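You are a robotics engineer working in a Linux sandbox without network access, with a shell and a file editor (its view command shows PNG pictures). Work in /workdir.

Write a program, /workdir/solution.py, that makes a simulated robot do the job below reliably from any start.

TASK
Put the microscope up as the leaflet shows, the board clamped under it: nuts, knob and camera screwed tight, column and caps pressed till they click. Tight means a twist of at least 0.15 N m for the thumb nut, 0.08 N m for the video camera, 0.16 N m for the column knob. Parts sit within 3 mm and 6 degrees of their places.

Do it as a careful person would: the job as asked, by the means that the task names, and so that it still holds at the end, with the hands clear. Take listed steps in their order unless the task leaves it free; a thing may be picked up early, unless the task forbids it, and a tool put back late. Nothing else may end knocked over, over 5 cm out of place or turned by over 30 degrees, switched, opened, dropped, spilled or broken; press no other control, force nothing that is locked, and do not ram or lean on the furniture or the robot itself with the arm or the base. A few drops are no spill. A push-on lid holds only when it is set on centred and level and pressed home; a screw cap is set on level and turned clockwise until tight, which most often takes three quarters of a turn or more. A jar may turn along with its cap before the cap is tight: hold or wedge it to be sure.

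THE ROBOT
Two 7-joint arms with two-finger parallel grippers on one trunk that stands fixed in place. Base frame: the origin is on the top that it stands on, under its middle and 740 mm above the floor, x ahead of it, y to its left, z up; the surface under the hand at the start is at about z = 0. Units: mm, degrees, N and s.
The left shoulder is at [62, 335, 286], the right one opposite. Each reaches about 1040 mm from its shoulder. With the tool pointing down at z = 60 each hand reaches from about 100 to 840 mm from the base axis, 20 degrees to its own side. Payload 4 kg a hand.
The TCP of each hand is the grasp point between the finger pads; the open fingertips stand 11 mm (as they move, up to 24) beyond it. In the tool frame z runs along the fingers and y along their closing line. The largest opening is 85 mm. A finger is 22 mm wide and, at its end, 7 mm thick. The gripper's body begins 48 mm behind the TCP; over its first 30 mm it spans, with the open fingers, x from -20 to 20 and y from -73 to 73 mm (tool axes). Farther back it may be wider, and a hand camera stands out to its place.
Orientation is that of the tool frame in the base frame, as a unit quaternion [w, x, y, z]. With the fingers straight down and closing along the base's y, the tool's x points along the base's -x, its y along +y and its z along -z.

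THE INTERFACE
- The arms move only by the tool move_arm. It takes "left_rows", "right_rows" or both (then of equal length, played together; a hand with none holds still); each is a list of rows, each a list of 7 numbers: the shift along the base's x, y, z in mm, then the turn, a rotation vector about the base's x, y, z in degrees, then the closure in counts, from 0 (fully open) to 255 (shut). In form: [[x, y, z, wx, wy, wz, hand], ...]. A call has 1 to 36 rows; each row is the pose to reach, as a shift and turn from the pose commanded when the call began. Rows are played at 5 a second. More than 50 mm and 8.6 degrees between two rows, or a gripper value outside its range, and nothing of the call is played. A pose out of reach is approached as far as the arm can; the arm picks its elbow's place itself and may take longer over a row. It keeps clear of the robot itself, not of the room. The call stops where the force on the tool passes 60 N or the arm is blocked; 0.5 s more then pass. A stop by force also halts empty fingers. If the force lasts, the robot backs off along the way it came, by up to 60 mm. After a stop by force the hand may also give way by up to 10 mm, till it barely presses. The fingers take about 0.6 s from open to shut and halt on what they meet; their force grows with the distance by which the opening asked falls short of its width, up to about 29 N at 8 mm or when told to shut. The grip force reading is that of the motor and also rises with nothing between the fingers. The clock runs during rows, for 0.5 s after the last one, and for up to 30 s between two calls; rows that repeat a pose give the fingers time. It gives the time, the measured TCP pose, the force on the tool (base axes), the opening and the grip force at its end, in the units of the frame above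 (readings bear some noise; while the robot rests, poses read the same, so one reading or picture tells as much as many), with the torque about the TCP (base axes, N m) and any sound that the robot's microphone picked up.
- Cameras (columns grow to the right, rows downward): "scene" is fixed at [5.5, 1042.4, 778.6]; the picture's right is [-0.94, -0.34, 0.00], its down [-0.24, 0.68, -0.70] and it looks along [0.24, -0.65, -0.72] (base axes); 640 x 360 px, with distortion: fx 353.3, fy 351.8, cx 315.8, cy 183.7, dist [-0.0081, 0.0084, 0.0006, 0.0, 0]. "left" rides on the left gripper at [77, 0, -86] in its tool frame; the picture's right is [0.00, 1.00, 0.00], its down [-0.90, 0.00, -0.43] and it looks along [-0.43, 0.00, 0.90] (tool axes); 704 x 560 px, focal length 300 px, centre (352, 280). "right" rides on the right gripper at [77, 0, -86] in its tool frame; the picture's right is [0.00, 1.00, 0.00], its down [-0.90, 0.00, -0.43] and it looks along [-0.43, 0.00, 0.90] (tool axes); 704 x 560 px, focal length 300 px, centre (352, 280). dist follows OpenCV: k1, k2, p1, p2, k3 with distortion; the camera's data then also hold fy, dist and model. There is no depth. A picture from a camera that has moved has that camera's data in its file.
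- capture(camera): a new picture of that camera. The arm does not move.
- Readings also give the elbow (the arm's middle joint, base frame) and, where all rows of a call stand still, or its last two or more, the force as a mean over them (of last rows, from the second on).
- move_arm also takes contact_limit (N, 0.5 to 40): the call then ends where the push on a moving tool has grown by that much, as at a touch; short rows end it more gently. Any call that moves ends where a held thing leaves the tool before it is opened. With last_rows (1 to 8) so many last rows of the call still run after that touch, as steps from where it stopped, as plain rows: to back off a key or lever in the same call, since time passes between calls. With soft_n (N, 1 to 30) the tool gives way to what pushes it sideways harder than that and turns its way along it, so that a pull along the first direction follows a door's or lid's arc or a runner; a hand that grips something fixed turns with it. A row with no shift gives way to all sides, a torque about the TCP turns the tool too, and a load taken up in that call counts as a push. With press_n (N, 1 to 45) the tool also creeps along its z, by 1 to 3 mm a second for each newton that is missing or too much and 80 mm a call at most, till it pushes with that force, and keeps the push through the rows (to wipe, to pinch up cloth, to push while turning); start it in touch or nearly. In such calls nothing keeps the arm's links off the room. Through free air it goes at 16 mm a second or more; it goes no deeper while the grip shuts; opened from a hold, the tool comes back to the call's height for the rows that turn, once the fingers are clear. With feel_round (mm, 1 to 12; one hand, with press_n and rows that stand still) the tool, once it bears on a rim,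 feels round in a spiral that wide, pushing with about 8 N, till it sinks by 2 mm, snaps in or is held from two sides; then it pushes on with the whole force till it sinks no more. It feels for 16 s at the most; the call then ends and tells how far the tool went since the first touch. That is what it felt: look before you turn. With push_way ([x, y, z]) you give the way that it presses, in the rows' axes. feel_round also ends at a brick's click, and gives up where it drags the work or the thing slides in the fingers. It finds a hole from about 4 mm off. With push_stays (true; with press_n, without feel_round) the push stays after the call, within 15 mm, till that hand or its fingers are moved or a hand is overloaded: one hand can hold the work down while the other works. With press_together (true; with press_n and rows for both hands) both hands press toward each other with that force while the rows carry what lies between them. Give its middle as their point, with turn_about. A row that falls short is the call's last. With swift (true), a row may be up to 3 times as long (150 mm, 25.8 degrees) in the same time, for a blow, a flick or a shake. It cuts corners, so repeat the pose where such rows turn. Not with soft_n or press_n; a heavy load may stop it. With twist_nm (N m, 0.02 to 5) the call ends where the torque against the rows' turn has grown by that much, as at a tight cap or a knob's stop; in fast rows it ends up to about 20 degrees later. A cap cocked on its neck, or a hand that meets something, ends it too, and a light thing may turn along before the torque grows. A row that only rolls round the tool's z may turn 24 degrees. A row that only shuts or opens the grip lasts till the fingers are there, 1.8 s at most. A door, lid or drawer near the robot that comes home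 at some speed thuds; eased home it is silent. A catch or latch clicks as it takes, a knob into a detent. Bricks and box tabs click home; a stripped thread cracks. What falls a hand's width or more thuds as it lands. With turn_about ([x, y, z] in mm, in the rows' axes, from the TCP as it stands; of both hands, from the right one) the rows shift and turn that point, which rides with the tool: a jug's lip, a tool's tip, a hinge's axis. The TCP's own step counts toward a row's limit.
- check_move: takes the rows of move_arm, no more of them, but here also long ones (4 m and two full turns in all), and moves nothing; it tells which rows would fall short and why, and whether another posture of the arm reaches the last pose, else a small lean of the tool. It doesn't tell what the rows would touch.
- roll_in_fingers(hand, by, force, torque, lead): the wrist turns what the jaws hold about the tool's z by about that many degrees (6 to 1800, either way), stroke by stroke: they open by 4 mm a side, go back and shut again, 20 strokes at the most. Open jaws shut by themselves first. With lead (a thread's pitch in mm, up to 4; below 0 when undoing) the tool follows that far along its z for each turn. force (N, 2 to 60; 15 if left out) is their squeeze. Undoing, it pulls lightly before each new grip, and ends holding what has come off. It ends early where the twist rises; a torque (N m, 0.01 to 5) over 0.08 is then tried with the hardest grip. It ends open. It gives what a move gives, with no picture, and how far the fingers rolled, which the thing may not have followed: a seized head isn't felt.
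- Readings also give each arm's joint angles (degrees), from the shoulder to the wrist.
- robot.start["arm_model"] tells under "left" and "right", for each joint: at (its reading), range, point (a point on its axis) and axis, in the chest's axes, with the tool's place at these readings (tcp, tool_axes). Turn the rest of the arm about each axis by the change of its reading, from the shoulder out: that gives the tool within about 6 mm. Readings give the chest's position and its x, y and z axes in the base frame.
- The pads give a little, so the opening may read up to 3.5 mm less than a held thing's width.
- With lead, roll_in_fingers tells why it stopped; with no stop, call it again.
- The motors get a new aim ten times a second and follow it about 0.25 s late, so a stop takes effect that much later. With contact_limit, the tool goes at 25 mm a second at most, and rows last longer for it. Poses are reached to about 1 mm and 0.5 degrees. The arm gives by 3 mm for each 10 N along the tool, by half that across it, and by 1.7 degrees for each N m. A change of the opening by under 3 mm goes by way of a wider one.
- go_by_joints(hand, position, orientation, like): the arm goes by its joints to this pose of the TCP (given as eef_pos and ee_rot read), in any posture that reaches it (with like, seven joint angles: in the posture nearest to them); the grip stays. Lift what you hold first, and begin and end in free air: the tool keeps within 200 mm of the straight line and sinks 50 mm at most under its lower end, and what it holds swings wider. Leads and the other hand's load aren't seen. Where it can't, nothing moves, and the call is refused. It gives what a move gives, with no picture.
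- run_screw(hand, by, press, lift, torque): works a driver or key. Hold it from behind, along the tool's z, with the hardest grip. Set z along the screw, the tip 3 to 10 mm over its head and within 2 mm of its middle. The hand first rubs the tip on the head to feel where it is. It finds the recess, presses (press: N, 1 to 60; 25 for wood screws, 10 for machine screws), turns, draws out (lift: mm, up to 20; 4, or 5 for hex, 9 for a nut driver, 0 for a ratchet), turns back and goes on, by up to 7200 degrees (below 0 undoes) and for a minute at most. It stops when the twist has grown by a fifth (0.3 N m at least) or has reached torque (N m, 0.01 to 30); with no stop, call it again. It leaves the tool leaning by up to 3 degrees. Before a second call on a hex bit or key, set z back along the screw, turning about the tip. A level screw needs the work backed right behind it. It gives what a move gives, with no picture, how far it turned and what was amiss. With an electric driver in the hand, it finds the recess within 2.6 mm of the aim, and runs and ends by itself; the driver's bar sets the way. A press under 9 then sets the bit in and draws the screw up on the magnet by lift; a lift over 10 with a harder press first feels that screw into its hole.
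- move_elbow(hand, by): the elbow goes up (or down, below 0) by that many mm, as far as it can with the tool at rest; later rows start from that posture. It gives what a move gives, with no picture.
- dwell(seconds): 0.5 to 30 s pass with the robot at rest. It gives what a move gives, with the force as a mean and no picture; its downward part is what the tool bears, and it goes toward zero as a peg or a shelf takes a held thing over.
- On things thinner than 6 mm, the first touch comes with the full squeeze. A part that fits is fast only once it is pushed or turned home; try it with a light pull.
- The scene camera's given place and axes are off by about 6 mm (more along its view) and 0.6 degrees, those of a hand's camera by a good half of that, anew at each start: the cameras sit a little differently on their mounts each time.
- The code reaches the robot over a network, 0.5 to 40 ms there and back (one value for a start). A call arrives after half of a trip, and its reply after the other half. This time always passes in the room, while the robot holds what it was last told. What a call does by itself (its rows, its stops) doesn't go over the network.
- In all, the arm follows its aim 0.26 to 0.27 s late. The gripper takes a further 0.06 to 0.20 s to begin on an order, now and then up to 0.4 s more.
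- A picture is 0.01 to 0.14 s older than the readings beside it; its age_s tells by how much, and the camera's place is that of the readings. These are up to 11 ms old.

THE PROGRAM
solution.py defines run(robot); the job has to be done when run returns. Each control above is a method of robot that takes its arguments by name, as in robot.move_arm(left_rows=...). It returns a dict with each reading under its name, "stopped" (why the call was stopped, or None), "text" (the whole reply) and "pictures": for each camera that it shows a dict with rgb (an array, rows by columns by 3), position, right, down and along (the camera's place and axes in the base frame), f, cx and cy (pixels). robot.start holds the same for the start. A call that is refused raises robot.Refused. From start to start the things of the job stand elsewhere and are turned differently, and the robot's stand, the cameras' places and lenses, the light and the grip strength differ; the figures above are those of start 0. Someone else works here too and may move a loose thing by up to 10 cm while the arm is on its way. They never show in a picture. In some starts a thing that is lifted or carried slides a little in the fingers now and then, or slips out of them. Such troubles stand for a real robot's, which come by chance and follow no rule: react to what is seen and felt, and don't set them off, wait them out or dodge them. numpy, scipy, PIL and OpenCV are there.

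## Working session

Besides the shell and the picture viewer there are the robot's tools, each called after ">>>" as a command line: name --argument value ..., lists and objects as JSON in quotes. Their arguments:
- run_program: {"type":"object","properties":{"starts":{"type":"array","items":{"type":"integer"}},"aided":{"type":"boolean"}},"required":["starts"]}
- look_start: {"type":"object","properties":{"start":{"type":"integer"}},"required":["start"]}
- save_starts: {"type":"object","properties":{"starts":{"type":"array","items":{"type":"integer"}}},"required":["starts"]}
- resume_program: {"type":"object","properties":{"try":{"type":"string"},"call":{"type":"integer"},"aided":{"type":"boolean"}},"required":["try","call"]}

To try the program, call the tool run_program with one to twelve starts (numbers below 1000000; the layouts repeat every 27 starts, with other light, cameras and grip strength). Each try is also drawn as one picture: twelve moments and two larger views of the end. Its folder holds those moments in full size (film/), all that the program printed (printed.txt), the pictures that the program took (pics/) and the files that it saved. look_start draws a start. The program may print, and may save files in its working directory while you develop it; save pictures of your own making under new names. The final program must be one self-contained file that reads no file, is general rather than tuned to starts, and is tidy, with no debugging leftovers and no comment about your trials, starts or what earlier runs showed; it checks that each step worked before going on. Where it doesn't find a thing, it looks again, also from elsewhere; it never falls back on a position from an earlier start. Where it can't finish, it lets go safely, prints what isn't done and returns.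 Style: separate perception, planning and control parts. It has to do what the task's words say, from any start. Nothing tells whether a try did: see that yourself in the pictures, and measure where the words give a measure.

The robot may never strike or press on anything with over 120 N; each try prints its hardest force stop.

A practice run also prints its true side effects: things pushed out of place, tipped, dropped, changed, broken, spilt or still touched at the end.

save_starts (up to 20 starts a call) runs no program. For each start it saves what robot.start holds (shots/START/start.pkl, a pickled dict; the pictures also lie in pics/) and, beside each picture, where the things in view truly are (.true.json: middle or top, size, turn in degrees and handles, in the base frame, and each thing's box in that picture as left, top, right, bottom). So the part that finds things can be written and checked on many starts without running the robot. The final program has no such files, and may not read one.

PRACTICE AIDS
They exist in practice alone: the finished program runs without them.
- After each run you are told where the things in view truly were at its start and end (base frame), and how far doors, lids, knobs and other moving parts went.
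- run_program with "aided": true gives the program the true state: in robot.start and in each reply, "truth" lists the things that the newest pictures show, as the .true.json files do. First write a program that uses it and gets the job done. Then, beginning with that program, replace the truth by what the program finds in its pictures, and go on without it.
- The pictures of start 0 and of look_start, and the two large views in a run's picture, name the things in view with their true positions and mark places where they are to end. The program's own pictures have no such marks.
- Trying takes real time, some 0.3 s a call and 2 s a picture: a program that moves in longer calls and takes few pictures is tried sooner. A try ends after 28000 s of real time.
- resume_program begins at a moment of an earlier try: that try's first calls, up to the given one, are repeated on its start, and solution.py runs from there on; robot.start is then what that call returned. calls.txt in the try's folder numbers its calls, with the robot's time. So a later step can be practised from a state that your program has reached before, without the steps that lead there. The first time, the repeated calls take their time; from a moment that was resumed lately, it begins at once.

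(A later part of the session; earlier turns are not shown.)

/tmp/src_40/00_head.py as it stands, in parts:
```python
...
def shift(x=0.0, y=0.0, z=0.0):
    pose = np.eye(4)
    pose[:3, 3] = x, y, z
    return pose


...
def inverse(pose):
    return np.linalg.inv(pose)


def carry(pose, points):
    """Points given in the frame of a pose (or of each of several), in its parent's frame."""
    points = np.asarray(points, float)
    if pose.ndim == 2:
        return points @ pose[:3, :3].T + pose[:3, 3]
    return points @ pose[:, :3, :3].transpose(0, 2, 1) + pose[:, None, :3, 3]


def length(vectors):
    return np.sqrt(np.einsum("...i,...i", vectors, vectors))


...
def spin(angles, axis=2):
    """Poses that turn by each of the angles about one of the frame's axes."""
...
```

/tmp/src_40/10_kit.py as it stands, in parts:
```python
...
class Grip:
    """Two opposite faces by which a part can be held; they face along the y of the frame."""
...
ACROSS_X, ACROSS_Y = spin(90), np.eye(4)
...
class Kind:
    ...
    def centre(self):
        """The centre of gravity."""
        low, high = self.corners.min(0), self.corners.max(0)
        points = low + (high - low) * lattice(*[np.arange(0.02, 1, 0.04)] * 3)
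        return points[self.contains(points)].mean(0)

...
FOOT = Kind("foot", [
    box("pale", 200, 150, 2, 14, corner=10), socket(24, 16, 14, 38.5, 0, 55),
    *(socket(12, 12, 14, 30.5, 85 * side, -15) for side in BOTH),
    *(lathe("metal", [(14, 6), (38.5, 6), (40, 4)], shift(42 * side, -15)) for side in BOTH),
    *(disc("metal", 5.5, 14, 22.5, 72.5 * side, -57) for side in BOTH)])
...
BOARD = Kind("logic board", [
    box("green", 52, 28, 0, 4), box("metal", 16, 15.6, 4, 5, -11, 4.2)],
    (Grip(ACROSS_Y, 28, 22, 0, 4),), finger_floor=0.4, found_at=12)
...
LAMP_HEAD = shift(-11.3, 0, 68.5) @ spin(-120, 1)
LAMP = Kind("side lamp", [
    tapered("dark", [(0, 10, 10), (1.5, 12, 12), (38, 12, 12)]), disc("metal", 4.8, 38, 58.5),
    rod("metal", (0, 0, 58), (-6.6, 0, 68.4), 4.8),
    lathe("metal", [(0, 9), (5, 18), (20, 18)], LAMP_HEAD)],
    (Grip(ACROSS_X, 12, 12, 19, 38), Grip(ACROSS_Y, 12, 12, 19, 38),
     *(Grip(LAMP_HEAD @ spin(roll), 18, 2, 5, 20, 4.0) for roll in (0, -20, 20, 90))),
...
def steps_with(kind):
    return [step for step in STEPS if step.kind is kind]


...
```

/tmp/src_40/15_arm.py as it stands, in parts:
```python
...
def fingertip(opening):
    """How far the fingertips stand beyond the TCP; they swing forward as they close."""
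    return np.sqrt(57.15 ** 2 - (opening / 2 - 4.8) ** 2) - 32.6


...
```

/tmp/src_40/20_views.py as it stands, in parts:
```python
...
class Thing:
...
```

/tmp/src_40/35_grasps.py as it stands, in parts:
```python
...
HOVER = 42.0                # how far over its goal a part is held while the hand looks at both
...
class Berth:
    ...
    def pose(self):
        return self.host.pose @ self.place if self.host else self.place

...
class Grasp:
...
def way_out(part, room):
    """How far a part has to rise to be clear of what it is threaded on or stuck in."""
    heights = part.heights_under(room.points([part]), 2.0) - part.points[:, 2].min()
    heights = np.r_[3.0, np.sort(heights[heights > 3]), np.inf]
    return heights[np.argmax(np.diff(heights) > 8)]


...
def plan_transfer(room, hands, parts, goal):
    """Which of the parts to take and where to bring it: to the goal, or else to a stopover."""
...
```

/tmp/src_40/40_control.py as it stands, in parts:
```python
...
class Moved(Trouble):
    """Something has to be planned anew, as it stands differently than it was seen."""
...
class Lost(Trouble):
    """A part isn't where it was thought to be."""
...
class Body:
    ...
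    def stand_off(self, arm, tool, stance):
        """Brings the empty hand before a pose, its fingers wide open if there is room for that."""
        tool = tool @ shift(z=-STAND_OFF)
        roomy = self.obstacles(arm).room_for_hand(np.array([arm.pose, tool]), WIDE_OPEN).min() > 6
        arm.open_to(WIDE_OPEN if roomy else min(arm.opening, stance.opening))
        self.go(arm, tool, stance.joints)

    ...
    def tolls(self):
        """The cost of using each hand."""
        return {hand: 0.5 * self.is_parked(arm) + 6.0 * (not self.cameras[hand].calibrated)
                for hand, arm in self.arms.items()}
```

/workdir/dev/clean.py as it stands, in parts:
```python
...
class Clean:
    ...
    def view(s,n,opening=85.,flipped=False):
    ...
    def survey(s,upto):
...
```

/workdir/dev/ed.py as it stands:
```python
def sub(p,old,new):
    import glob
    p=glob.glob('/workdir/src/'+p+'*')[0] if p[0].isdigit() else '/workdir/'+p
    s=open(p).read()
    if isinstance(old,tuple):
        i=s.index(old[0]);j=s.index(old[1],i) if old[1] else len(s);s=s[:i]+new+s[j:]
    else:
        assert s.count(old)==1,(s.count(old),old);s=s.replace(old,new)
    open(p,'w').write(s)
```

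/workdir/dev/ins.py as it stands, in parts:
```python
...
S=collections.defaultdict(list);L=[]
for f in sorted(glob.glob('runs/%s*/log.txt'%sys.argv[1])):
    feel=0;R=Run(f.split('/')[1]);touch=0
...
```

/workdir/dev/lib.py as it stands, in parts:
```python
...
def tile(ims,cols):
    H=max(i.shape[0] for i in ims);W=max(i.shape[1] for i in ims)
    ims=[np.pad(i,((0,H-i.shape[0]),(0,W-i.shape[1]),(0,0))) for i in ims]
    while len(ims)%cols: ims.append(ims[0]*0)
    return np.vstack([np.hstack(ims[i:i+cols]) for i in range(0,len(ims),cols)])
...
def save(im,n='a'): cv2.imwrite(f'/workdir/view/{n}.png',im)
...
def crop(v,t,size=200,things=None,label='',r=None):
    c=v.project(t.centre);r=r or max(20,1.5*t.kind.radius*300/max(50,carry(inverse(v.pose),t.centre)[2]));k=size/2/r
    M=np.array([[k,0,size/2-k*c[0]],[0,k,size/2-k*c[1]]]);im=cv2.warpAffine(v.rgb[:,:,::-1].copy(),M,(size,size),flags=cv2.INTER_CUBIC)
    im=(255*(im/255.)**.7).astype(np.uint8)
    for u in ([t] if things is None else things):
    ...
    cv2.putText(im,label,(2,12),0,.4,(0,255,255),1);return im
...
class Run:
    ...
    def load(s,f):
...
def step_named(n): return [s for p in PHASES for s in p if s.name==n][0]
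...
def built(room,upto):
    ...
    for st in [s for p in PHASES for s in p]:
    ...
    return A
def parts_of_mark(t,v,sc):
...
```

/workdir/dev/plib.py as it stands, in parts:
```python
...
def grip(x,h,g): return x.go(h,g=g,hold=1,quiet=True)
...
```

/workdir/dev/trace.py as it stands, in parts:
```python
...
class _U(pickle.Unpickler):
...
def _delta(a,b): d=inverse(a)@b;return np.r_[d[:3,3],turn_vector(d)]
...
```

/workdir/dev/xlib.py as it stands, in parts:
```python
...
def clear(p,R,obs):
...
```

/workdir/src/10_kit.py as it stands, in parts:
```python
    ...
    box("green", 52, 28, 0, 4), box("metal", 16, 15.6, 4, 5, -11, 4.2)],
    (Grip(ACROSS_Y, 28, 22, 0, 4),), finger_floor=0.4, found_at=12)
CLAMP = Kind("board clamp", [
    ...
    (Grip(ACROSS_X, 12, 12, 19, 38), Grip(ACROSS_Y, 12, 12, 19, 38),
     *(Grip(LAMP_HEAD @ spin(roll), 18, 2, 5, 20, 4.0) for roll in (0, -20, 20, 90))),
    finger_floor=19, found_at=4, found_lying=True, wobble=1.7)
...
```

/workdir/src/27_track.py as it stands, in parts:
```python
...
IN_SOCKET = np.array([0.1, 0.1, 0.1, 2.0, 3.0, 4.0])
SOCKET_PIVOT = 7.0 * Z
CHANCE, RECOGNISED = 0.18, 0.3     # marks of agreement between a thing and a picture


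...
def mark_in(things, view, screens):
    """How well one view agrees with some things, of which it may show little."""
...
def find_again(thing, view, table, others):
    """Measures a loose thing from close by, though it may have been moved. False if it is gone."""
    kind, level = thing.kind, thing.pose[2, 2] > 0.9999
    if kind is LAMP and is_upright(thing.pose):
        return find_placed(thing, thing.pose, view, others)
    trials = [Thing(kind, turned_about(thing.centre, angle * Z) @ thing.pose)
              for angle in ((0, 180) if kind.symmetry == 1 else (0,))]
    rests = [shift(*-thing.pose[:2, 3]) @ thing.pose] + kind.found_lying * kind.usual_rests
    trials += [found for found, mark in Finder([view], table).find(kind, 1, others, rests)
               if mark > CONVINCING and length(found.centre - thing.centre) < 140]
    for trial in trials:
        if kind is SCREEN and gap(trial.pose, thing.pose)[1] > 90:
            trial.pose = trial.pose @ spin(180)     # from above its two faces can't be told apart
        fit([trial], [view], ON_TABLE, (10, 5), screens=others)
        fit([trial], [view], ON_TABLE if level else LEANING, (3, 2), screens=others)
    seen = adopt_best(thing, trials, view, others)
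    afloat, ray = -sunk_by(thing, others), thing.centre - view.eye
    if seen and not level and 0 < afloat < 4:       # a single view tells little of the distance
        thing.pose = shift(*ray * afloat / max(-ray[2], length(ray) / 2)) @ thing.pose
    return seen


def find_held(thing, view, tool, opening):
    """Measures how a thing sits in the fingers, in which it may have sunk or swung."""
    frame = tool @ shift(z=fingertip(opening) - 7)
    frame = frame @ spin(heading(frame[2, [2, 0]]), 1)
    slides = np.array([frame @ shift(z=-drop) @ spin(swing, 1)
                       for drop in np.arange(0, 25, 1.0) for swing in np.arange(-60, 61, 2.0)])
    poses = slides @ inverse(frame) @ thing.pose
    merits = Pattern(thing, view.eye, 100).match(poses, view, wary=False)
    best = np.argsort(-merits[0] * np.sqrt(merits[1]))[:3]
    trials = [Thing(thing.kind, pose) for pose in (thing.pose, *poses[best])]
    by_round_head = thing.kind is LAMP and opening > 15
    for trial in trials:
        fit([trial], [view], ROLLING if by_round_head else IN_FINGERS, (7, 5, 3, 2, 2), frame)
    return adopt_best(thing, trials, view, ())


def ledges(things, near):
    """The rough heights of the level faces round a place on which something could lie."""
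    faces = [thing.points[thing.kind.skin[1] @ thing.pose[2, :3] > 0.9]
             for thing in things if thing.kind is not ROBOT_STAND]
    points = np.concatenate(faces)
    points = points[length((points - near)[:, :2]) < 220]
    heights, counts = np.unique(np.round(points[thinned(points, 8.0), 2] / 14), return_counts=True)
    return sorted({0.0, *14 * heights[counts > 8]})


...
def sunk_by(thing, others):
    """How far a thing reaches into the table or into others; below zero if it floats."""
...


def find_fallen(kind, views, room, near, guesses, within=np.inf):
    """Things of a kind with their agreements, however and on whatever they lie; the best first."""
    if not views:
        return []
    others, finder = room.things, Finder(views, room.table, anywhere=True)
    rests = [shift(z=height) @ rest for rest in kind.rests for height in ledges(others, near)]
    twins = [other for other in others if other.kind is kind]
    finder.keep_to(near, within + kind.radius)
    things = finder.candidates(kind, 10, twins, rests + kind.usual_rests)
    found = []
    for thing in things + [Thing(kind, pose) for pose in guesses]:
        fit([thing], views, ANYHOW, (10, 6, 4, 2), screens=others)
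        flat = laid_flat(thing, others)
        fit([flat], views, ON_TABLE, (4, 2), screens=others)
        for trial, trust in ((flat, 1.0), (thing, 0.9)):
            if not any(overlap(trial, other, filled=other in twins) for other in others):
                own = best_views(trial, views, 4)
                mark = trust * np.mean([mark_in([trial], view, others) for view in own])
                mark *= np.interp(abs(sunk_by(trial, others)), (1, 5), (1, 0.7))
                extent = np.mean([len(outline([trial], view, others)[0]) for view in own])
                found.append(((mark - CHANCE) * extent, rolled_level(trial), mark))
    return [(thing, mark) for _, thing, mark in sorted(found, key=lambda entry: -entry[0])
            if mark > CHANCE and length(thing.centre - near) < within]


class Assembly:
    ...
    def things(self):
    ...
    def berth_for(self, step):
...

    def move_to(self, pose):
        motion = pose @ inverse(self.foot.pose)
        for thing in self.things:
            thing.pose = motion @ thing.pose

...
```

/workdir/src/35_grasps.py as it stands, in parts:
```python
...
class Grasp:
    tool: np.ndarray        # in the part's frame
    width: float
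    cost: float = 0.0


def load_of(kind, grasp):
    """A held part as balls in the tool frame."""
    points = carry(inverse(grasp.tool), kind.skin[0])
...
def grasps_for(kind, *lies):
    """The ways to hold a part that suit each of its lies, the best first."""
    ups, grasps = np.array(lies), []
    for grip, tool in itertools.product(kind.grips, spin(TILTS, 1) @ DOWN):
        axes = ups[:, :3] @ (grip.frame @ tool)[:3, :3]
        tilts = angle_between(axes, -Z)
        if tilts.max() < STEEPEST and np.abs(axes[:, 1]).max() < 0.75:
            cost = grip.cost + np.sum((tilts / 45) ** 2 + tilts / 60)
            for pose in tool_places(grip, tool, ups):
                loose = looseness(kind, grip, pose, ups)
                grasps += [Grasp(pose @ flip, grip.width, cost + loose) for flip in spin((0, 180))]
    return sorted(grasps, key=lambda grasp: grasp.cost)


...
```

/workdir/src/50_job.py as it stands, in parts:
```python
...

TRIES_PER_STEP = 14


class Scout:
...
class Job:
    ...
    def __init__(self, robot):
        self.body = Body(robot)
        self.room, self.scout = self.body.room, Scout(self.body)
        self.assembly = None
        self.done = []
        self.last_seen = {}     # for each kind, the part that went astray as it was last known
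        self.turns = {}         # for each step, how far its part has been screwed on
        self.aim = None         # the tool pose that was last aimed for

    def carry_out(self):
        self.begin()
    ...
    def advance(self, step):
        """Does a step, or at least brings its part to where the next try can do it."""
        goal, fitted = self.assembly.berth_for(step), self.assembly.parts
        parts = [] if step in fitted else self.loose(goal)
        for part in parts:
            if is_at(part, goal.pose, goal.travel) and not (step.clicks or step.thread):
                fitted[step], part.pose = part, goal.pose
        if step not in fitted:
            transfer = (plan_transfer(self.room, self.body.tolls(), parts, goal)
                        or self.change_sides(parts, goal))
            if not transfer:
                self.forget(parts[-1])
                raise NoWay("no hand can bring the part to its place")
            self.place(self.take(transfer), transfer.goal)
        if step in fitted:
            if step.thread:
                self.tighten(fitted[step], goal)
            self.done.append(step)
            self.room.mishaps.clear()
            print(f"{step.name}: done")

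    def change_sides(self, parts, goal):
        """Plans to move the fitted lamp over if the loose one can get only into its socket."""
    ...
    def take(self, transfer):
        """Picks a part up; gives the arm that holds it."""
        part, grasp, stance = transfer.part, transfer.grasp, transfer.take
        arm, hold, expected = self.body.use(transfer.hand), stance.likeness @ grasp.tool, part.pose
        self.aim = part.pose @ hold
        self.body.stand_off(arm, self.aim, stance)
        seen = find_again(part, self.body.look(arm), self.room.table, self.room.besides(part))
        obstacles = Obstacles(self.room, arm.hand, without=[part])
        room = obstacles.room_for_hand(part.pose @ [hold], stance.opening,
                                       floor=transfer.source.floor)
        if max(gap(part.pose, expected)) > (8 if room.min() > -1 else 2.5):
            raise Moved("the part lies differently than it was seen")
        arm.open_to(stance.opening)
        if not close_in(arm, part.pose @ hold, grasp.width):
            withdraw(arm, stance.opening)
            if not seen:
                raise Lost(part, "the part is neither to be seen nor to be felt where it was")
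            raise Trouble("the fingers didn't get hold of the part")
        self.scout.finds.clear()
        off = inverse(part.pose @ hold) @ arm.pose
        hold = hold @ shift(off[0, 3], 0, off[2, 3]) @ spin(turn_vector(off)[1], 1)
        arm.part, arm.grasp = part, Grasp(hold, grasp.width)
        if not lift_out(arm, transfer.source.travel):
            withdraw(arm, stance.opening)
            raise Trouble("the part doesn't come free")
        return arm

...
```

View /workdir/view/a.png

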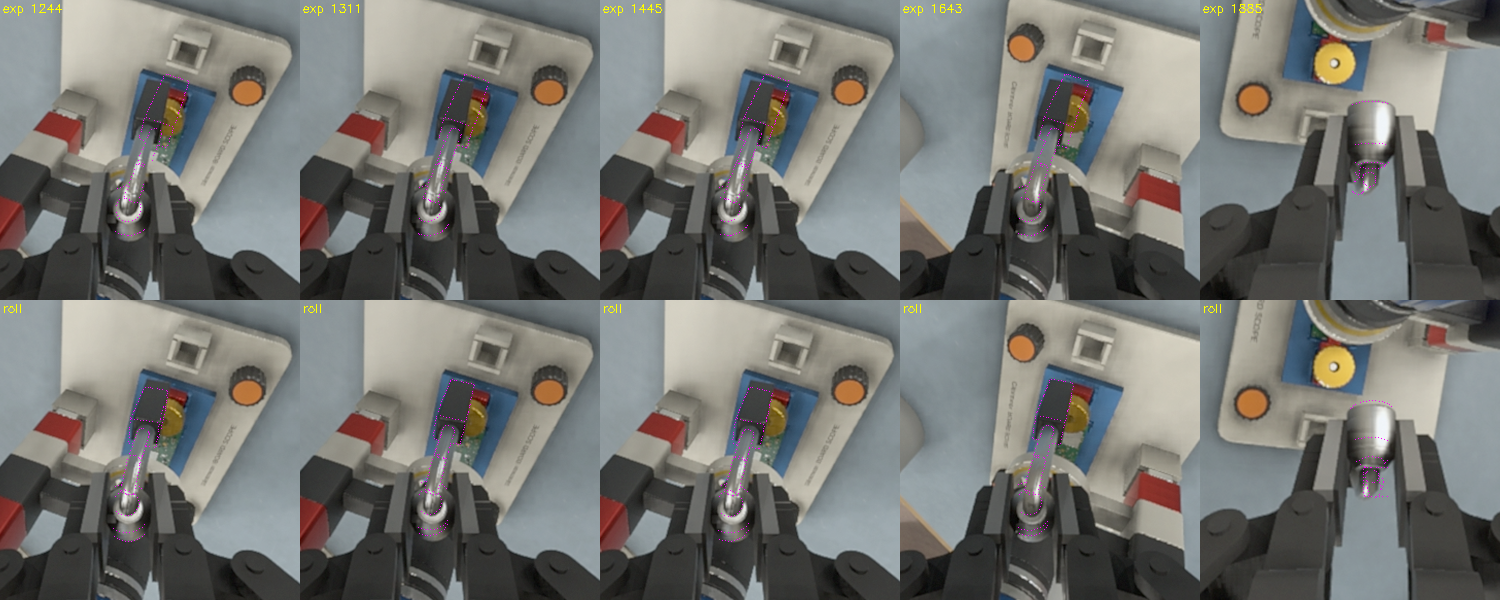

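```bash
cd /workdir; python - <<'E'
exec(open('dev/ed.py').read())
sub('27','''    poses = slides @ inverse(frame) @ thing.pose
''','''    by_round_head = thing.kind is LAMP and opening > 15
    rolls = LAMP_HEAD @ spin(np.arange(-18, 19, 3) if by_round_head else [0]) @ inverse(LAMP_HEAD)
    poses = (slides[:, None] @ inverse(frame) @ thing.pose @ rolls).reshape(-1, 4, 4)
''')
sub('27','''    by_round_head = thing.kind is LAMP and opening > 15
    for trial in trials:''','''    for trial in trials:''')
sub('27','in which it may have sunk or swung."""','in which it may have sunk, swung or rolled."""')
sub('10','''    cost: float = 0.0


ACROSS_X''','''    cost: float = 0.0
    blind: float = 0.0      # a further cost with the hand's camera on the side of the part's -x


ACROSS_X''')
sub('10','18, 2, 5, 20, 4.0) for roll','18, 2, 5, 20, 4.0, blind=4.0) for roll')
sub('10','''    (Grip(ACROSS_Y, 28, 22, 0, 4),), finger_floor=0.4, found_at=12)''','''    (Grip(ACROSS_Y, 28, 22, 0, 4), Grip(ACROSS_X, 52, 28, 0, 4, 3.0)), finger_floor=0.4,
    found_at=12)''')
sub('35','''                grasps += [Grasp(pose @ flip, grip.width, cost + loose) for flip in spin((0, 180))]
''','''                grasps += [Grasp(way, grip.width, cost + loose + grip.blind * max(0, -way[0, 0]))
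                           for way in pose @ spin((0, 180))]
''')
sub('50','''        self.aim = None         # the tool pose that was last aimed for
''','''        self.aim = None         # the tool pose that was last aimed for
        self.reaches = 0        # how often a hand has reached for a part since one last got hold
''')
sub('50','''        self.aim = part.pose @ hold
        self.body.stand_off(arm, self.aim, stance)
''','''        self.aim = part.pose @ hold
        self.body.stand_off(arm, self.aim, stance)
        self.reaches += 1
        in_doubt = self.reaches % REACHES_PER_SEARCH == 0
''')
sub('50','''            raise Moved("the part lies differently than it was seen")
''','''            if in_doubt:
                raise Lost(part, "the views of the part don't agree")
            raise Moved("the part lies differently than it was seen")
''')
sub('50','''            if not seen:
                raise Lost(part, "the part is neither to be seen nor to be felt where it was")
''','''            if in_doubt or not seen:
                raise Lost(part, "the part isn't to be felt where it was thought to be")
''')
sub('50','''        self.scout.finds.clear()
''','''        self.reaches, self.scout.finds = 0, []
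''')
sub('50','''TRIES_PER_STEP = 14
''','''TRIES_PER_STEP = 14
REACHES_PER_SEARCH = 3      # after so many vain reaches a part is sought anew from all sides
''')
E
cat > /tmp/t2.py <<'E'
exec(open('dev/clean.py').read())
C=Clean('040_start1029');r=C.survey(67)
A=built(r,'logic board');b=[t for t in r.things if t.kind is BOARD][0];r.things.remove(b)
V=[C.view(n) for n in (130,147,181,196)]
t0=time.time();F=find_fallen(BOARD,V,r,b.centre+(5,23,0),[shift(5,23)@b.pose]);print([(t.centre,t.pose[2],m) for t,m in F[:3]],time.time()-t0)
b=F[0][0];r.things.append(b);goal=A.berth_for(step_named('logic board'))
for k in range(2):
    tr=plan_transfer(r,{'left':0,'right':0},[b],goal);print(tr and (tr.hand,tr.cost,tr.grasp.width,tr.goal is goal,tr.goal.pose[:3,3],tr.source.travel,tr.take.opening,carry(b.pose@tr.grasp.tool,(0,0,fingertip(tr.grasp.width)))),time.time()-t0)
    b.pose=tr.goal.pose
E
cat > /tmp/t3.py <<'E'
exec(open('dev/clean.py').read())
C=Clean('040_start1032');r=C.survey(77)
foot=[t for t in r.things if t.kind is FOOT][0]
for n,k in ((1244,0),(1311,0),(1383,0),(1445,0),(1643,1),(1704,1),(1885,0)):
    v=C.view(n,17.);st=steps_with(LAMP)[k]
    t=Thing(LAMP,shift(z=st.travel+HOVER)@foot.pose@st.place);p0=t.pose;t0=time.time()
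    print(n,find_held(t,v,v.arm.pose,17.),_delta(p0,t.pose),parts_of_mark(t,v,())[0],time.time()-t0)
E
python /tmp/t2.py > /tmp/o2 2>&1 & python /tmp/t3.py; wait; cat /tmp/o2; cat dev/plan0.py
```

```text
1244 True [-9.4   7.89 -5.94  4.26  9.1   6.24] mark 0.46 share 0.83 colours 0.83 n 150 1.0544116497039795
1311 True [-6.66  6.23 -2.5   4.57  6.7   3.01] mark 0.49 share 0.83 colours 0.80 n 150 0.628472089767456
1383 True [-6.84  6.85 -1.9   4.72  6.73  4.74] mark 0.48 share 0.81 colours 0.84 n 150 0.7303550243377686
1445 True [-6.95  6.21 -2.16  4.74  7.01  2.95] mark 0.49 share 0.83 colours 0.82 n 150 0.6594657897949219
1643 True [-6.21  6.39 -2.18  4.6   6.16  3.51] mark 0.43 share 0.83 colours 0.73 n 150 0.6166050434112549
1704 True [-7.29  7.87 -4.91  4.49  7.    5.69] mark 0.38 share 0.83 colours 0.75 n 150 0.6815407276153564
1885 True [-4.06 -0.02 -2.28 -0.94  3.68  2.1 ] mark 0.34 share 0.39 colours 0.71 n 140 0.7463147640228271
[(array([ 43.84, 127.43,   6.11]), array([-0., -0.,  1.,  4.]), np.float64(0.7097668458937778)), (array([ 43.78, 127.46,   6.11]), array([-0., -0.,  1.,  4.]), np.float64(0.7080165989713267)), (array([ 43.79, 127.46,   6.11]), array([-0., -0.,  1.,  4.]), np.float64(0.7061591162447621))] 3.066013813018799
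('right', np.float64(15.714594294523577), 52, False, array([160.49, -20.17,   0.  ]), np.float64(8.000857521730602), 68.0, array([ 44.25, 127.11,   5.2 ])) 3.8942179679870605
('left', np.float64(3.8786391401788802), 28, True, array([ 298.64, -146.78,   21.98]), np.float64(3.0), 44.0, array([160.49, -20.17,   1.2 ])) 3.962937831878662
exec(open('/workdir/dev/lib.py').read())
def room_of(s):
    for d in sorted(glob.glob('runs/*_start*'),reverse=True):
        if int(d.split('start')[1])%27==s and int(d[5:8])>=29 and glob.glob(d+'/rec/state*'):
            R=Run(d[5:]);r=R.state(0)
            if not r[2]: return r[0]
    T,_,tb=load_found(s,0);fr=[t for t in T if t.kind is FULL_RACK][0];T.remove(fr)
    T+=[Thing(RACK,fr.pose),Thing(SCREEN,fr.pose@SCREEN_IN_RACK),Thing(ROBOT_STAND,np.eye(4))]+[Thing(BOARD_STAND,t.pose@shift(z=-12)) for t in T if t.kind is BOARD]
    return Room(tb,T,tb.clutter[tb.clutter[:,2]>10],True)
def plan_all(s,room,verbose):
    foot=[t for t in room.things if t.kind is FOOT][0];hosts={FOOT:foot};done=[];line=[];T0=time.process_time()
    for ph in PHASES:
        if ph is PHASES[1]:
            A=Assembly(foot);A.parts[0]=done[0];w=way_aside(room,A)
            if w is not None: A.move_to(shift(*w)@foot.pose);line.append("aside")
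        goals=[Berth(st.kind,st.place,hosts[st.host],st.travel,st) for st in ph]
        for n in range(8):
            if not goals: break
            t0=time.process_time();parts=[t for t in room.things if t.kind in [g.kind for g in goals] and t not in done]
            tr=next(filter(None,(plan_transfer(room,{'left':0,'right':0},[t for t in parts if t.kind is g.kind],g) for g in goals)),None);dt=time.process_time()-t0
            if not tr:
                line.append(f'{goals[0].step.name} NONE {dt:.0f}s');part=[t for t in parts if t.kind is goals[0].kind][0];goal=goals[0]
            else:
                part=tr.part;goal=tr.goal;put=Approach(Obstacles(room,tr.hand,without=[part]),tr.goal).best_stance(tr.grasp,is_flipped(tr.take.joints))
                a=part.pose@tr.take.likeness@tr.grasp.tool;b=tr.goal.pose@put.likeness@tr.grasp.tool
                txt='%s %s %.1f=%.1f+%.1f+%.1f w%.0f tilt %.0f/%.0f'%(goal.step.name if goal.step else part.kind.name+' VIA '+(goal.host.kind.name if goal.host else ''),tr.hand[0],tr.cost,tr.grasp.cost,tr.take.cost,put.cost,tr.grasp.width,np.degrees(np.arcsin(a[2,0])),np.degrees(np.arcsin(b[2,0])))+(' str %d'%put.stroke if goal.thread else '')+' %.1fs'%dt
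                ob=Obstacles(room,tr.hand);f=is_flipped(tr.take.joints);J=lambda t:posture(tr.hand,t,f);P=carry(inverse(tr.grasp.tool),part.kind.skin[0]);load=np.insert(P[thinned(P,12.0)],3,8.0,axis=1)
                r1=Router(ob,PARKED[0],J(a@shift(z=-STAND_OFF)),tr.take.opening).route();ob=Obstacles(room,tr.hand,without=[part])
                r2=Router(ob,J(shift(z=tr.source.travel+HOVER)@a),J(shift(z=goal.travel+HOVER)@b),tr.grasp.width,load).route()
                part.pose=goal.pose;r3=Router(Obstacles(room,tr.hand),J(b@shift(z=-STAND_OFF)),PARKED[0],put.opening).route()
                if None in [r and 1 for r in (r1,r2,r3)]: line.append('NOROUTE %s %s'%([r is not None for r in (r1,r2,r3)],txt))
                if verbose: print(txt,'tip',carry(tr.grasp.tool,(0,0,fingertip(tr.grasp.width))).round(1),'op',tr.take.opening,put.opening)
                if tr.cost>10 or not goal.step or dt>15 or (goal.thread and put.stroke<100): line.append(txt if part.kind is not LAMP else 'L%.0f'%tr.cost+'h'*(tr.grasp.width>15)+'v'*(not goal.step))
            part.pose=sagged(part.kind,goal.pose) if goal.host and not goal.step else goal.pose
            if goal.step:
                if goal.thread: part.pose=part.pose@shift(z=-goal.thread.run)
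                goals.remove(goal);done.append(part);hosts[part.kind]=part
    print(s,'%.0fs'%(time.process_time()-T0),' | '.join(line),flush=True)
if __name__=='__main__':
    for s in map(int,sys.argv[1:]): plan_all(s,room_of(s),len(sys.argv)==2)
```

```bash
cd /workdir; cat > /tmp/t4.py <<'E'
exec(open('dev/clean.py').read())
C=Clean('040_start1032');r=C.survey(77)
A=built(r,'right side lamp');L=[t for t in r.things if t.kind is LAMP];r.things.remove(L[0])
print([ (n,f) for n,f in sorted(C.names.items()) if 1930<n<2300])
V=[C.view(n) for n in (1940,1942,1944,1946)]+[C.view(1932,34.)]
goal=A.berth_for(step_named('right side lamp'))
t0=time.time();F=find_fallen(LAMP,V,r,np.array([162,-117,40.]),[goal.pose]);print([(t.centre,t.pose[2],m) for t,m in F[:3]],time.time()-t0)
if F:
    b=F[0][0];save(tile([crop(v,b,300) for v in V],5));r.things.append(b)
    tr=plan_transfer(r,{'left':0,'right':0},[b],goal);print(way_out(b,r),tr and (tr.hand,tr.cost,tr.grasp.width,tr.goal is goal,tr.goal.pose[:3,3]),time.time()-t0)
E
(timeout 400 python dev/plan0.py 6 13 3 19 21 2 > /tmp/p1 2>&1 &) ; python /tmp/t4.py; cat /tmp/p1
```

```text
[(1932, '1932_left'), (1940, '1940_right'), (1942, '1942_right'), (1944, '1944_right'), (1946, '1946_right'), (1950, '1950_right'), (1952, '1952_right'), (1954, '1954_right'), (1956, '1956_right'), (1961, '1961_right'), (1963, '1963_right'), (1965, '1965_right'), (1967, '1967_right'), (1972, '1972_right'), (1974, '1974_right'), (1976, '1976_right'), (1978, '1978_right'), (1981, '1981_right'), (1983, '1983_right'), (1985, '1985_right'), (1987, '1987_right'), (1990, '1990_right'), (1992, '1992_right'), (1994, '1994_right'), (1996, '1996_right'), (2004, '2004_left'), (2006, '2006_left'), (2008, '2008_left'), (2010, '2010_left'), (2012, '2012_left'), (2014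, '2014_left'), (2016, '2016_left'), (2018, '2018_left'), (2023, '2023_right'), (2025, '2025_right'), (2027, '2027_right'), (2032, '2032_right'), (2036, '2036_right'), (2038, '2038_right'), (2042, '2042_right'), (2046, '2046_right'), (2048, '2048_right'), (2053, '2053_right'), (2055, '2055_right'), (2062, '2062_right'), (2064, '2064_right'), (2066, '2066_right'), (2068, '2068_right'), (2072, '2072_right'), (2074, '2074_right'), (2076, '2076_right'), (2078, '2078_right'), (2082, '2082_right'), (2086, '2086_right'), (2093, '2093_right'), (2097, '2097_right'), (2104, '2104_left'), (2106, '2106_left'), (2108, '2108_left'), (2115, '2115_right'), (2117, '2117_right'), (2119, '2119_right'), (2122, '2122_right'), (2124, '2124_right'), (2126, '2126_right'), (2128, '2128_right'), (2131, '2131_right'), (2134, '2134_right'), (2136, '2136_right'), (2138, '2138_right'), (2143, '2143_left'), (2145, '2145_left'), (2147, '2147_left'), (2151, '2151_right'), (2153, '2153_right'), (2155, '2155_right'), (2157, '2157_right'), (2159, '2159_right'), (2161, '2161_right'), (2163, '2163_right'), (2167, '2167_right'), (2169, '2169_right'), (2173, '2173_right'), (2175, '2175_right'), (2181, '2181_left'), (2183, '2183_left'), (2188, '2188_right'), (2190, '2190_right'), (2192, '2192_right'), (2194, '2194_right'), (2197, '2197_right'), (2199, '2199_right'), (2206, '2206_right'), (2208, '2208_right'), (2213, '2213_right'), (2215, '2215_right'), (2221, '2221_right'), (2223, '2223_right'), (2227, '2227_right'), (2229, '2229_right'), (2236, '2236_right'), (2238, '2238_right'), (2242, '2242_right'), (2244, '2244_right'), (2251, '2251_right'), (2253, '2253_right'), (2257, '2257_right'), (2259, '2259_right'), (2264, '2264_right'), (2266, '2266_right'), (2269, '2269_right'), (2271, '2271_right'), (2276, '2276_right'),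 (2291, '2291_right')]
[(array([ 457.94, -432.48,  117.52]), array([ -0.99,   0.  ,  -0.17, 115.49]), np.float64(0.2759991582616199)), (array([ 350.69, -357.98,  184.67]), array([ -0.93,   0.27,  -0.23, 185.42]), np.float64(0.24397915178693022)), (array([ 325.53, -340.56,  199.05]), array([ -0.99,   0.08,  -0.15, 195.94]), np.float64(0.22213221170286462))] 59.87458872795105
3.0 ('left', np.float64(27.502989826222972), 18, False, array([243.96,   0.08,  13.99])) 98.56044888496399
6 56s L23v | L10h | L11
13 37s L17v | left side lamp NONE 6s
```

View /workdir/view/a.png

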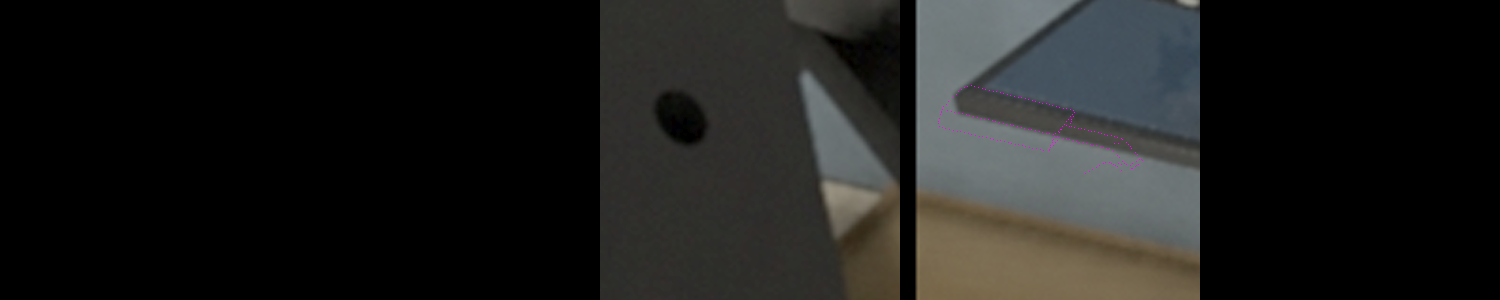

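```bash
cd /workdir; sed -n '/^class Finder/,/^def find_kit/p' src/25_find.py; sed -n '/^def postures_round/,/^def /p' src/30_routes.py; cat > /tmp/t5.py <<'E'
exec(open('dev/clean.py').read())
C=Clean('040_start1032');r=C.survey(77)
A=built(r,'right side lamp');L=[t for t in r.things if t.kind is LAMP];r.things.remove(L[0])
V=[C.view(n) for n in (1940,1942,1944,1946)]+[C.view(1932,34.)]
goal=A.berth_for(step_named('right side lamp'));print([x[2] for x in LAMP.rests],ledges(r.things,goal.pose[:3,3]))
save(tile([crop(v,Thing(LAMP,goal.pose),300,things=[]) for v in V],5))
E
python /tmp/t5.py; cat /tmp/p1
```

```text
class Finder:
    """Finds things that lie on the table, wherever the views show them."""

    def __init__(self, views, table, anywhere=False):
        self.views, self.table, self.ridges = views, table, []
        for view in views:
            by_table = cv2.dilate(view.table.view(np.uint8), np.ones((61, 61))) > 0
            self.ridges.append(edge_pixels(view, by_table | anywhere))

    def pass_over(self, thing):
        """Leaves a thing's own edges out of further searches."""
        for k, (view, ridge) in enumerate(zip(self.views, self.ridges)):
            kept = view.at(view.mask_of(carry(thing.pose, thing.kind.corners), 3), ridge[0]) == 0
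            self.ridges[k] = [part[kept] for part in ridge]

    def keep_to(self, place, reach):
        """Leaves out the edges whose rays pass farther than that from a place."""
        for k, (view, ridge) in enumerate(zip(self.views, self.ridges)):
            kept = length(np.cross(unit(view.rays(ridge[0])), place - view.eye)) < reach
            self.ridges[k] = [part[kept] for part in ridge]

    def guesses_in(self, view, ridge, resting, marks, pattern):
        """The poses in which a mark on a thing's outline falls on an edge of its colour."""
        pixels, normals, colours = ridge
        guesses, merits = [], []
        for point, inward, colour in marks:
            kept = has_colour(colours, np.array(COLOURS[colour]))
            places = view.on_level(pixels[kept], point[2])
            along = view.on_level(pixels[kept] + normals[kept, ::-1] * (1, -1), point[2]) - places
            kept = ((length(places - view.eye) < 2 * view.eye[2])
                    & (self.table.depth_of(places) > -30))
            poses = spin(heading(along[kept]) - 90 - heading(inward))
            poses[:, :3, 3] = places[kept]
            guesses.append(pattern.sifted(poses @ (shift(*-point) @ resting.pose), view))
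            merits.append(pattern.merit(guesses[-1], view))
        poses = np.concatenate(guesses)
        return poses[apart(poses, np.concatenate(merits), resting.kind, 5)]

    def guesses(self, resting):
        """Poses of a thing that rests in one way, with the merit of each in all the views."""
        marks, pattern = anchors(resting, 8), Pattern(resting, resting.centre + 1e5 * Z, 36)
        poses = np.concatenate([self.guesses_in(view, ridge, resting, marks, pattern)
                                for view, ridge in zip(self.views, self.ridges)])
        matches = np.array([pattern.match(poses, view) for view in self.views])
        return poses, np.array([better_half(marks[shares > 0.5]) for marks, shares in matches.T])

    def candidates(self, kind, count, known, rests):
        """Roughly placed things of a kind where none of the known ones is, the likeliest first."""
        found = [self.guesses(Thing(kind, rest)) for rest in rests]
        poses, merits = (np.concatenate(part) for part in zip(*found))
        things = [Thing(kind, pose) for pose in poses[apart(poses, merits, kind, 3 * count)]]
        return [thing for thing in things
                if not any(overlap(thing, other) for other in known)][:count]

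    def find(self, kind, count, known, rests=None):
        """The best things of a kind with their agreements."""
        marks, chosen = {}, []
        for thing in self.candidates(kind, 4 * count, known, rests or kind.usual_rests):
            views = best_views(thing, self.views, 7)
            fit([thing], views, ON_TABLE, (30, 15, 6, 3) if kind is LEAFLET else (6, 3),
                screens=known)
            if kind.found_lying:
                fit([thing], views, LEANING, (3, 2), screens=known)
            marks[thing] = agreement(thing, views, known) or 0.0
        for thing in sorted(marks, key=marks.get, reverse=True):
            if not any(overlap(thing, other) for other in known + chosen):
                chosen.append(thing)
        return [(thing, marks[thing]) for thing in chosen]


def best_views(thing, views, count):
    """The nearest views that show most of a thing."""
    points = thing.points[::7]
    showing = [view for view in views if view.shows(points).mean() > 0.4]
    return sorted(showing or views, key=lambda view: length(view.eye - thing.centre))[:count]


CONVINCING = 0.4


def find_kit(views, table):
def postures_round(hand, place, height):
    """For each of four sides, postures from which the camera sees a place; the best first."""
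    outward = heading(place - SHOULDER[hand])
    return [posture(hand, np.array([
        shift(*place) @ spin(outward) @ spin(-lean, 1) @ spin(side + aside) @ DOWN
        @ shift(0.36 * above - 46, 0, -above)
        for above in (height, height + 90, height + 200)
        for lean in (0, 25, -20) for aside in (0, 25, -25)]))
        for side in (45, 135, 225, 315)]


def survey_postures(hand, offset):
[array([-0.02, -1.  ,  0.04,  6.07]), array([0.92, 0.  , 0.39, 4.96]), array([-0.99,  0.  , -0.17, 12.46]), array([-0.02,  1.  ,  0.04,  6.07])] [0.0, np.float64(14.0), np.float64(28.0), np.float64(42.0), np.float64(70.0), np.float64(84.0), np.float64(98.0), np.float64(112.0), np.float64(126.0), np.float64(140.0), np.float64(168.0), np.float64(182.0), np.float64(196.0)]
6 56s L23v | L10h | L11
13 37s L17v | left side lamp NONE 6s
```

View /workdir/view/a.png

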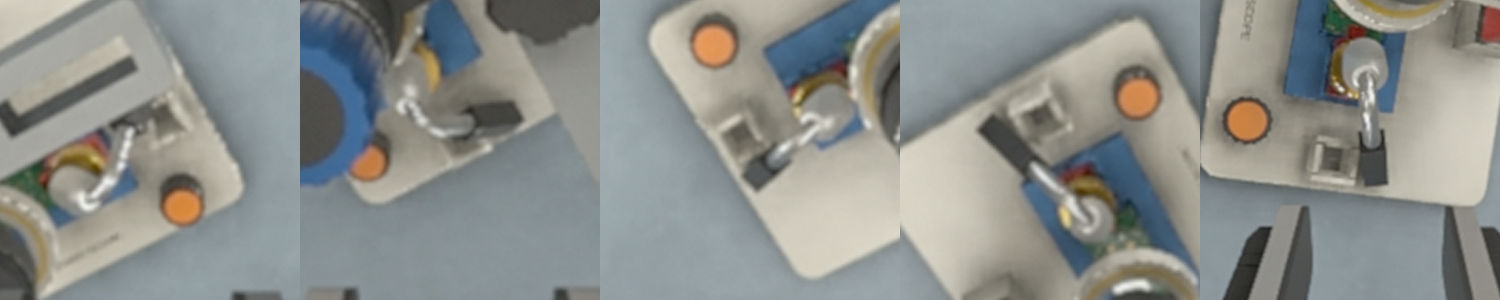

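```bash
cd /workdir; python - <<'E'
exec(open('dev/ed.py').read())
sub('27','''    twins = [other for other in others if other.kind is kind]
''','''    rests += PROPPED_LAMPS * (kind is LAMP)
    twins = [other for other in others if other.kind is kind]
''')
sub('27','''SOCKET_PIVOT = 7.0 * Z
''','''SOCKET_PIVOT = 7.0 * Z
PROPPED_LAMPS = list(shift(z=17) @ spin((-20, -33, -46), 1))    # on the foot, leaning on the head
''')
E
cat > /tmp/t4.py <<'E'
exec(open('dev/clean.py').read())
C=Clean('040_start1032');r=C.survey(77)
A=built(r,'right side lamp');L=[t for t in r.things if t.kind is LAMP];r.things.remove(L[0])
V=[C.view(n) for n in (1940,1942,1944,1946)]
goal=A.berth_for(step_named('right side lamp'))
t0=time.time();F=find_fallen(LAMP,V,r,Thing(LAMP,goal.pose).centre,[goal.pose],60.);print([(t.centre,t.pose[2],m) for t,m in F[:3]],time.time()-t0)
if F:
    b=F[0][0];save(tile([crop(v,b,300) for v in V],5));print([parts_of_mark(b,v,r.things) for v in V],sunk_by(b,r.things));r.things.append(b)
    tr=plan_transfer(r,{'left':0,'right':0},[b],goal);print(way_out(b,r),tr and (tr.hand,tr.cost,tr.grasp.width,tr.goal is goal,tr.goal.pose[:3,3]),time.time()-t0)
E
python /tmp/t4.py; cat /tmp/p1
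```

```text
[(array([ 160.19, -119.36,   42.22]), array([ 0.64,  0.28,  0.72, 19.66]), np.float64(0.2977735564647504))] 10.38711929321289
[('mark 0.33 share 0.73 colours 0.79 n 150', {-2.5: (35, 0.74, [-0.51, 0.1, -0.09]), -1.0: (115, 0.8, [-0.25, 0.12, -0.13])}), ('mark 0.34 share 0.88 colours 0.83 n 150', {-2.5: (83, 0.73, [-0.69, 0.09, -0.09]), -1.0: (67, 0.94, [-0.23, 0.11, -0.12])}), ('mark 0.45 share 0.93 colours 0.91 n 150', {-2.5: (62, 0.84, [-0.87, 0.06, -0.07]), -1.0: (88, 0.97, [-0.23, 0.1, -0.09])}), ('mark 0.52 share 0.97 colours 0.92 n 150', {-2.5: (64, 0.83, [-1.04, 0.09, -0.07]), -1.0: (86, 0.99, [-0.07, 0.1, -0.09])})] 3.519507504580872
29.40383546720384 ('left', np.float64(21.591913934494443), 12, False, array([243.96,   0.08,  13.99])) 30.255154848098755
6 56s L23v | L10h | L11
13 37s L17v | left side lamp NONE 6s
```

View /workdir/view/a.png

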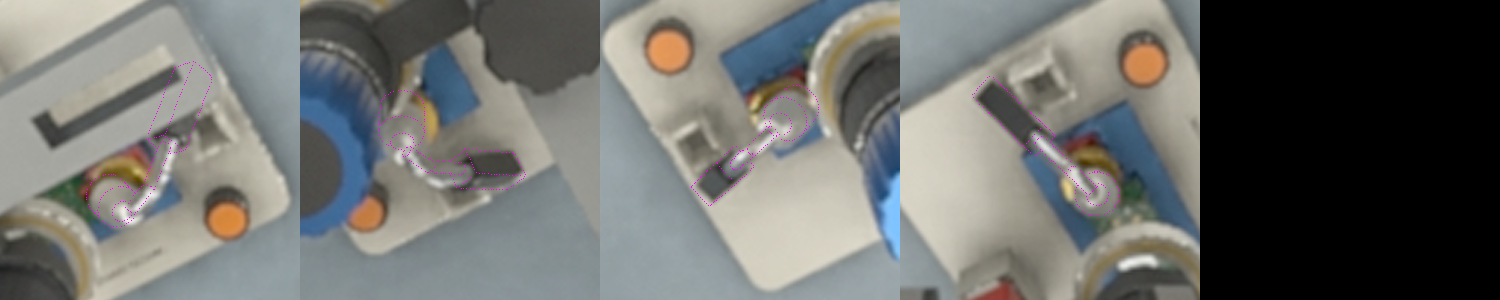

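```bash
cd /workdir; pkill -f plan0; python - <<'E'
exec(open('dev/ed.py').read())
sub('50','''            transfer = (plan_transfer(self.room, self.body.tolls(), parts, goal)
                        or self.change_sides(parts, goal))
''','''            in_the_way = [part for part in parts if self.assembly.bears(part)]
            others = [part for part in parts if part not in in_the_way]
            transfer = (plan_transfer(self.room, self.body.tolls(), in_the_way, goal)
                        or plan_transfer(self.room, self.body.tolls(), others, goal)
                        or self.change_sides(parts, goal))
''')
sub('27','''    def move_to(self, pose):
''','''    def bears(self, part):
        return length((part.centre - self.foot.centre)[:2]) < FOOT.radius and part.centre[2] > 18

    def move_to(self, pose):
''')
E
cat > /tmp/t6.py <<'E'
exec(open('dev/lib.py').read())
new=find_held;s=open('/tmp/src_40/27_track.py').read();exec(s[s.index('def find_held'):s.index('def ledges')]);old=find_held
for d in sorted(glob.glob('runs/03[5-9]_start*')):
    if not os.path.exists(d+'/log.txt'): continue
    for l in open(d+'/log.txt'):
        if l.startswith('   held') and 'side lamp' in l:
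            n=l.split()[1][1:];R=Run(d[5:])
            try:
                u=_U(open(R.d+f'held{n}.pkl','rb'));u.view=lambda n:None;a=u.load()
                if a[3]<=15: continue
                a=R.load('held'+n)
            except Exception as e: print(d,n,e);continue
            o=[]
            for f in (old,new):
                t=Thing(LAMP,a[0].pose);ok=f(t,*a[1:]);o.append('%s %.2f %s'%(ok,mark_in([t],a[1],()),_delta(a[0].pose,t.pose).round(1)))
            print(d[5:],n,'x%.1f'%(inverse(a[0].pose)@a[2])[0,0],o[0],'| same' if o[0]==o[1] else '| '+o[1],flush=True)
E
sed -e 's/^            t0=time.process_time();parts=/            if goals[0].kind not in (LAMP,BOARD):\n                goal=goals.pop(0);part=[t for t in room.things if t.kind is goal.kind and t not in done][0];part.pose=goal.pose@shift(z=-goal.thread.run if goal.thread else 0);done.append(part);hosts[part.kind]=part;continue\n&/' -e "s/'h'\*(tr.grasp.width>15)/('h%.1f'%tr.grasp.tool[0,0])*(tr.grasp.width>15)/" dev/plan0.py > dev/plan1.py
(timeout 240 python /tmp/t6.py > /tmp/o6 2>&1; timeout 300 python dev/plan1.py 0 1 2 3 4 5 7 8 9 10 >/tmp/p2 2>&1) & timeout 500 python dev/plan1.py 11 12 14 15 16 17 18 19 20 21 22 23 24 25 26 > /tmp/p1 2>&1; wait; cat /tmp/o6 /tmp/p2 /tmp/p1
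```

```text
037_start320 92 x1.0 True 0.50 [-0.3  1.5  2.6  3.1  0.5 -1.9] | same
037_start320 93 x1.0 True 0.51 [ 0.   1.1  0.2  2.  -0.  -2. ] | same
037_start320 94 x1.0 True 0.49 [-0.2  1.8 -0.   2.6  0.2 -2. ] | same
037_start320 95 x1.0 True 0.50 [ 0.   1.3 -0.   2.  -0.1 -1.6] | same
037_start320 96 x1.0 True 0.47 [-0.1  1.3 -0.1  1.9  0.1 -1.5] | same
037_start320 97 x1.0 True 0.49 [-0.2  1.6 -0.1  2.1  0.1 -1.4] | same
037_start320 98 x1.0 True 0.47 [-0.2  0.8 -0.2  0.8  0.2 -0. ] | same
037_start320 99 x1.0 True 0.47 [-0.1  0.7 -0.1  0.7  0.  -0.1] | same
037_start320 100 x1.0 True 0.45 [-0.3  0.6 -0.3  0.6  0.2 -0.2] | same
037_start320 101 x1.0 True 0.49 [-0.1  0.5 -0.4  0.3  0.1  0.3] | same
037_start320 103 x-1.0 True 0.36 [ 0.1  0.2  1.3  0.8  0.  -0.5] | same
037_start411 84 x1.0 True 0.50 [ 0.8 -2.8  0.8 -2.6 -0.8 -0.6] | same
037_start418 86 x1.0 True 0.49 [-1.5 -1.2  0.3 -1.   1.4  0.4] | same
037_start418 87 x1.0 True 0.48 [-0.1  0.1  0.1  0.4  0.1 -0.6] | same
037_start418 88 x1.0 True 0.50 [-0.1  0.2  0.   0.4  0.1 -0.6] | same
037_start418 100 x1.0 True 0.41 [ 1.9  1.2  1.9  0.5 -1.8  0.6] | same
037_start418 103 x-0.9 True 0.56 [ 3.5 -0.2  1.7 -2.1 -3.6 -9. ] | True 0.60 [ 3.1  0.3  1.8 -1.6 -3.  -8.7]
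037_start418 104 x-0.9 True 0.57 [ 3.5 -0.2  1.7 -2.1 -3.6 -8.9] | True 0.54 [ 3.6 -0.2  1.7 -2.9 -3.6 -7.1]
037_start429 91 x-0.9 True 0.56 [-1.1  4.3 -0.4  3.6  1.  -4.5] | same
037_start429 92 x-0.9 True 0.58 [-1.   4.4 -0.4  4.1  0.9 -5.5] | same
037_start429 93 x-0.8 True 0.65 [-0.2 -0.4 -0.2  1.2  0.3 -4.8] | same
037_start429 102 x-0.8 True 0.55 [-3.5  4.6 -1.7  4.7  3.2 -5.2] | same
039_start544 97 x-0.9 True 0.56 [ 4.3  0.2  1.9 -1.1 -4.2 -8.9] | True 0.57 [ 4.2  0.2  1.9 -1.2 -4.1 -8.1]
039_start544 98 x-0.9 True 0.55 [  4.2   0.5   1.9  -0.2  -4.2 -10.4] | True 0.57 [ 4.3  0.2  1.9 -1.1 -4.2 -8.9]
039_start544 99 x-0.9 True 0.57 [ 0.5 -0.5  0.1 -1.5 -0.5  1.5] | same
039_start545 97 x-1.0 True 0.45 [-1.2  0.8 -0.5 -0.1  1.1  2. ] | same
039_start550 86 x0.9 True 0.33 [-0.5  0.3  0.3  0.2  0.6  0.6] | same
039_start551 114 x0.9 True 0.40 [ 0.6  3.8  1.3  2.4 -0.6  4. ] | same
039_start551 115 x1.0 True 0.34 [ 0.4  4.3 -0.3  4.  -0.5  0.9] | True 0.47 [-7.4  3.5 -2.6  2.5  7.8  2.3]
039_start555 93 x-0.7 False 0.20 [ 0. -0.  0.  0. -0.  0.] | same
039_start555 94 x-0.7 True 0.35 [-2.  -2.1 -0.6 -0.8  2.3 -2.8] | False 0.23 [ 0.  0.  0. -0. -0.  0.]
039_start563 103 x-0.9 False 0.30 [ 0.  0.  0.  0. -0. -0.] | True 0.36 [ 27.1 -22.   10.  -19.  -39.7  -0.1]
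039_start563 104 x-0.9 True 0.31 [ 0.4 -0.7 -0.2 -1.3 -0.5  1.3] | same
039_start564 86 x-0.9 True 0.52 [-1.4  2.2 -0.6  1.5  1.3  0.8] | same
039_start564 95 x-0.8 True 0.63 [ 0.1  0.1  0.1  0.4 -0.4 -6.3] | same
039_start564 96 x-0.8 True 0.64 [ 0.1  0.1  0.2  0.4 -0.5 -6.1] | same
039_start564 97 x-0.8 True 0.59 [ 0.2 -0.1 -0.   0.3 -0.1 -1.1] | same
0 57s L22v | L13v | L16v
1 9s L15v | L15v | L11
2 57s L23v | L19v | L14v
3 57s L25v | L12v | L19v | L15v
4 27s L24v | L19v | L23h0.9v | L12
5 92s L28v | L19v | L14h-1.0 | L12v
11 61s L23v | L19v | L15v | L10
12 13s L18v | L10v
14 67s L24v | L20v | L11 | L10v
15 17s logic board r 10.8=8.9+1.5+0.4 w28 tilt 35/35 0.3s | L17v | L20v | L11h0.7
16 11s L17v | L11v
17 32s L22v | L16v | L14v
18 37s L20v | L21v | L14v
19 52s L24v | L12v | L18v | L14v
20 7s L18v | L12v
21 46s L24v | L19v | L15v | L11
22 13s L17v | L16v
23 9s aside | L19v | L10v
24 71s L38h0.9v | L20v | L13v | L25h0.9v | L12v
25 15s L15v | L12v
```

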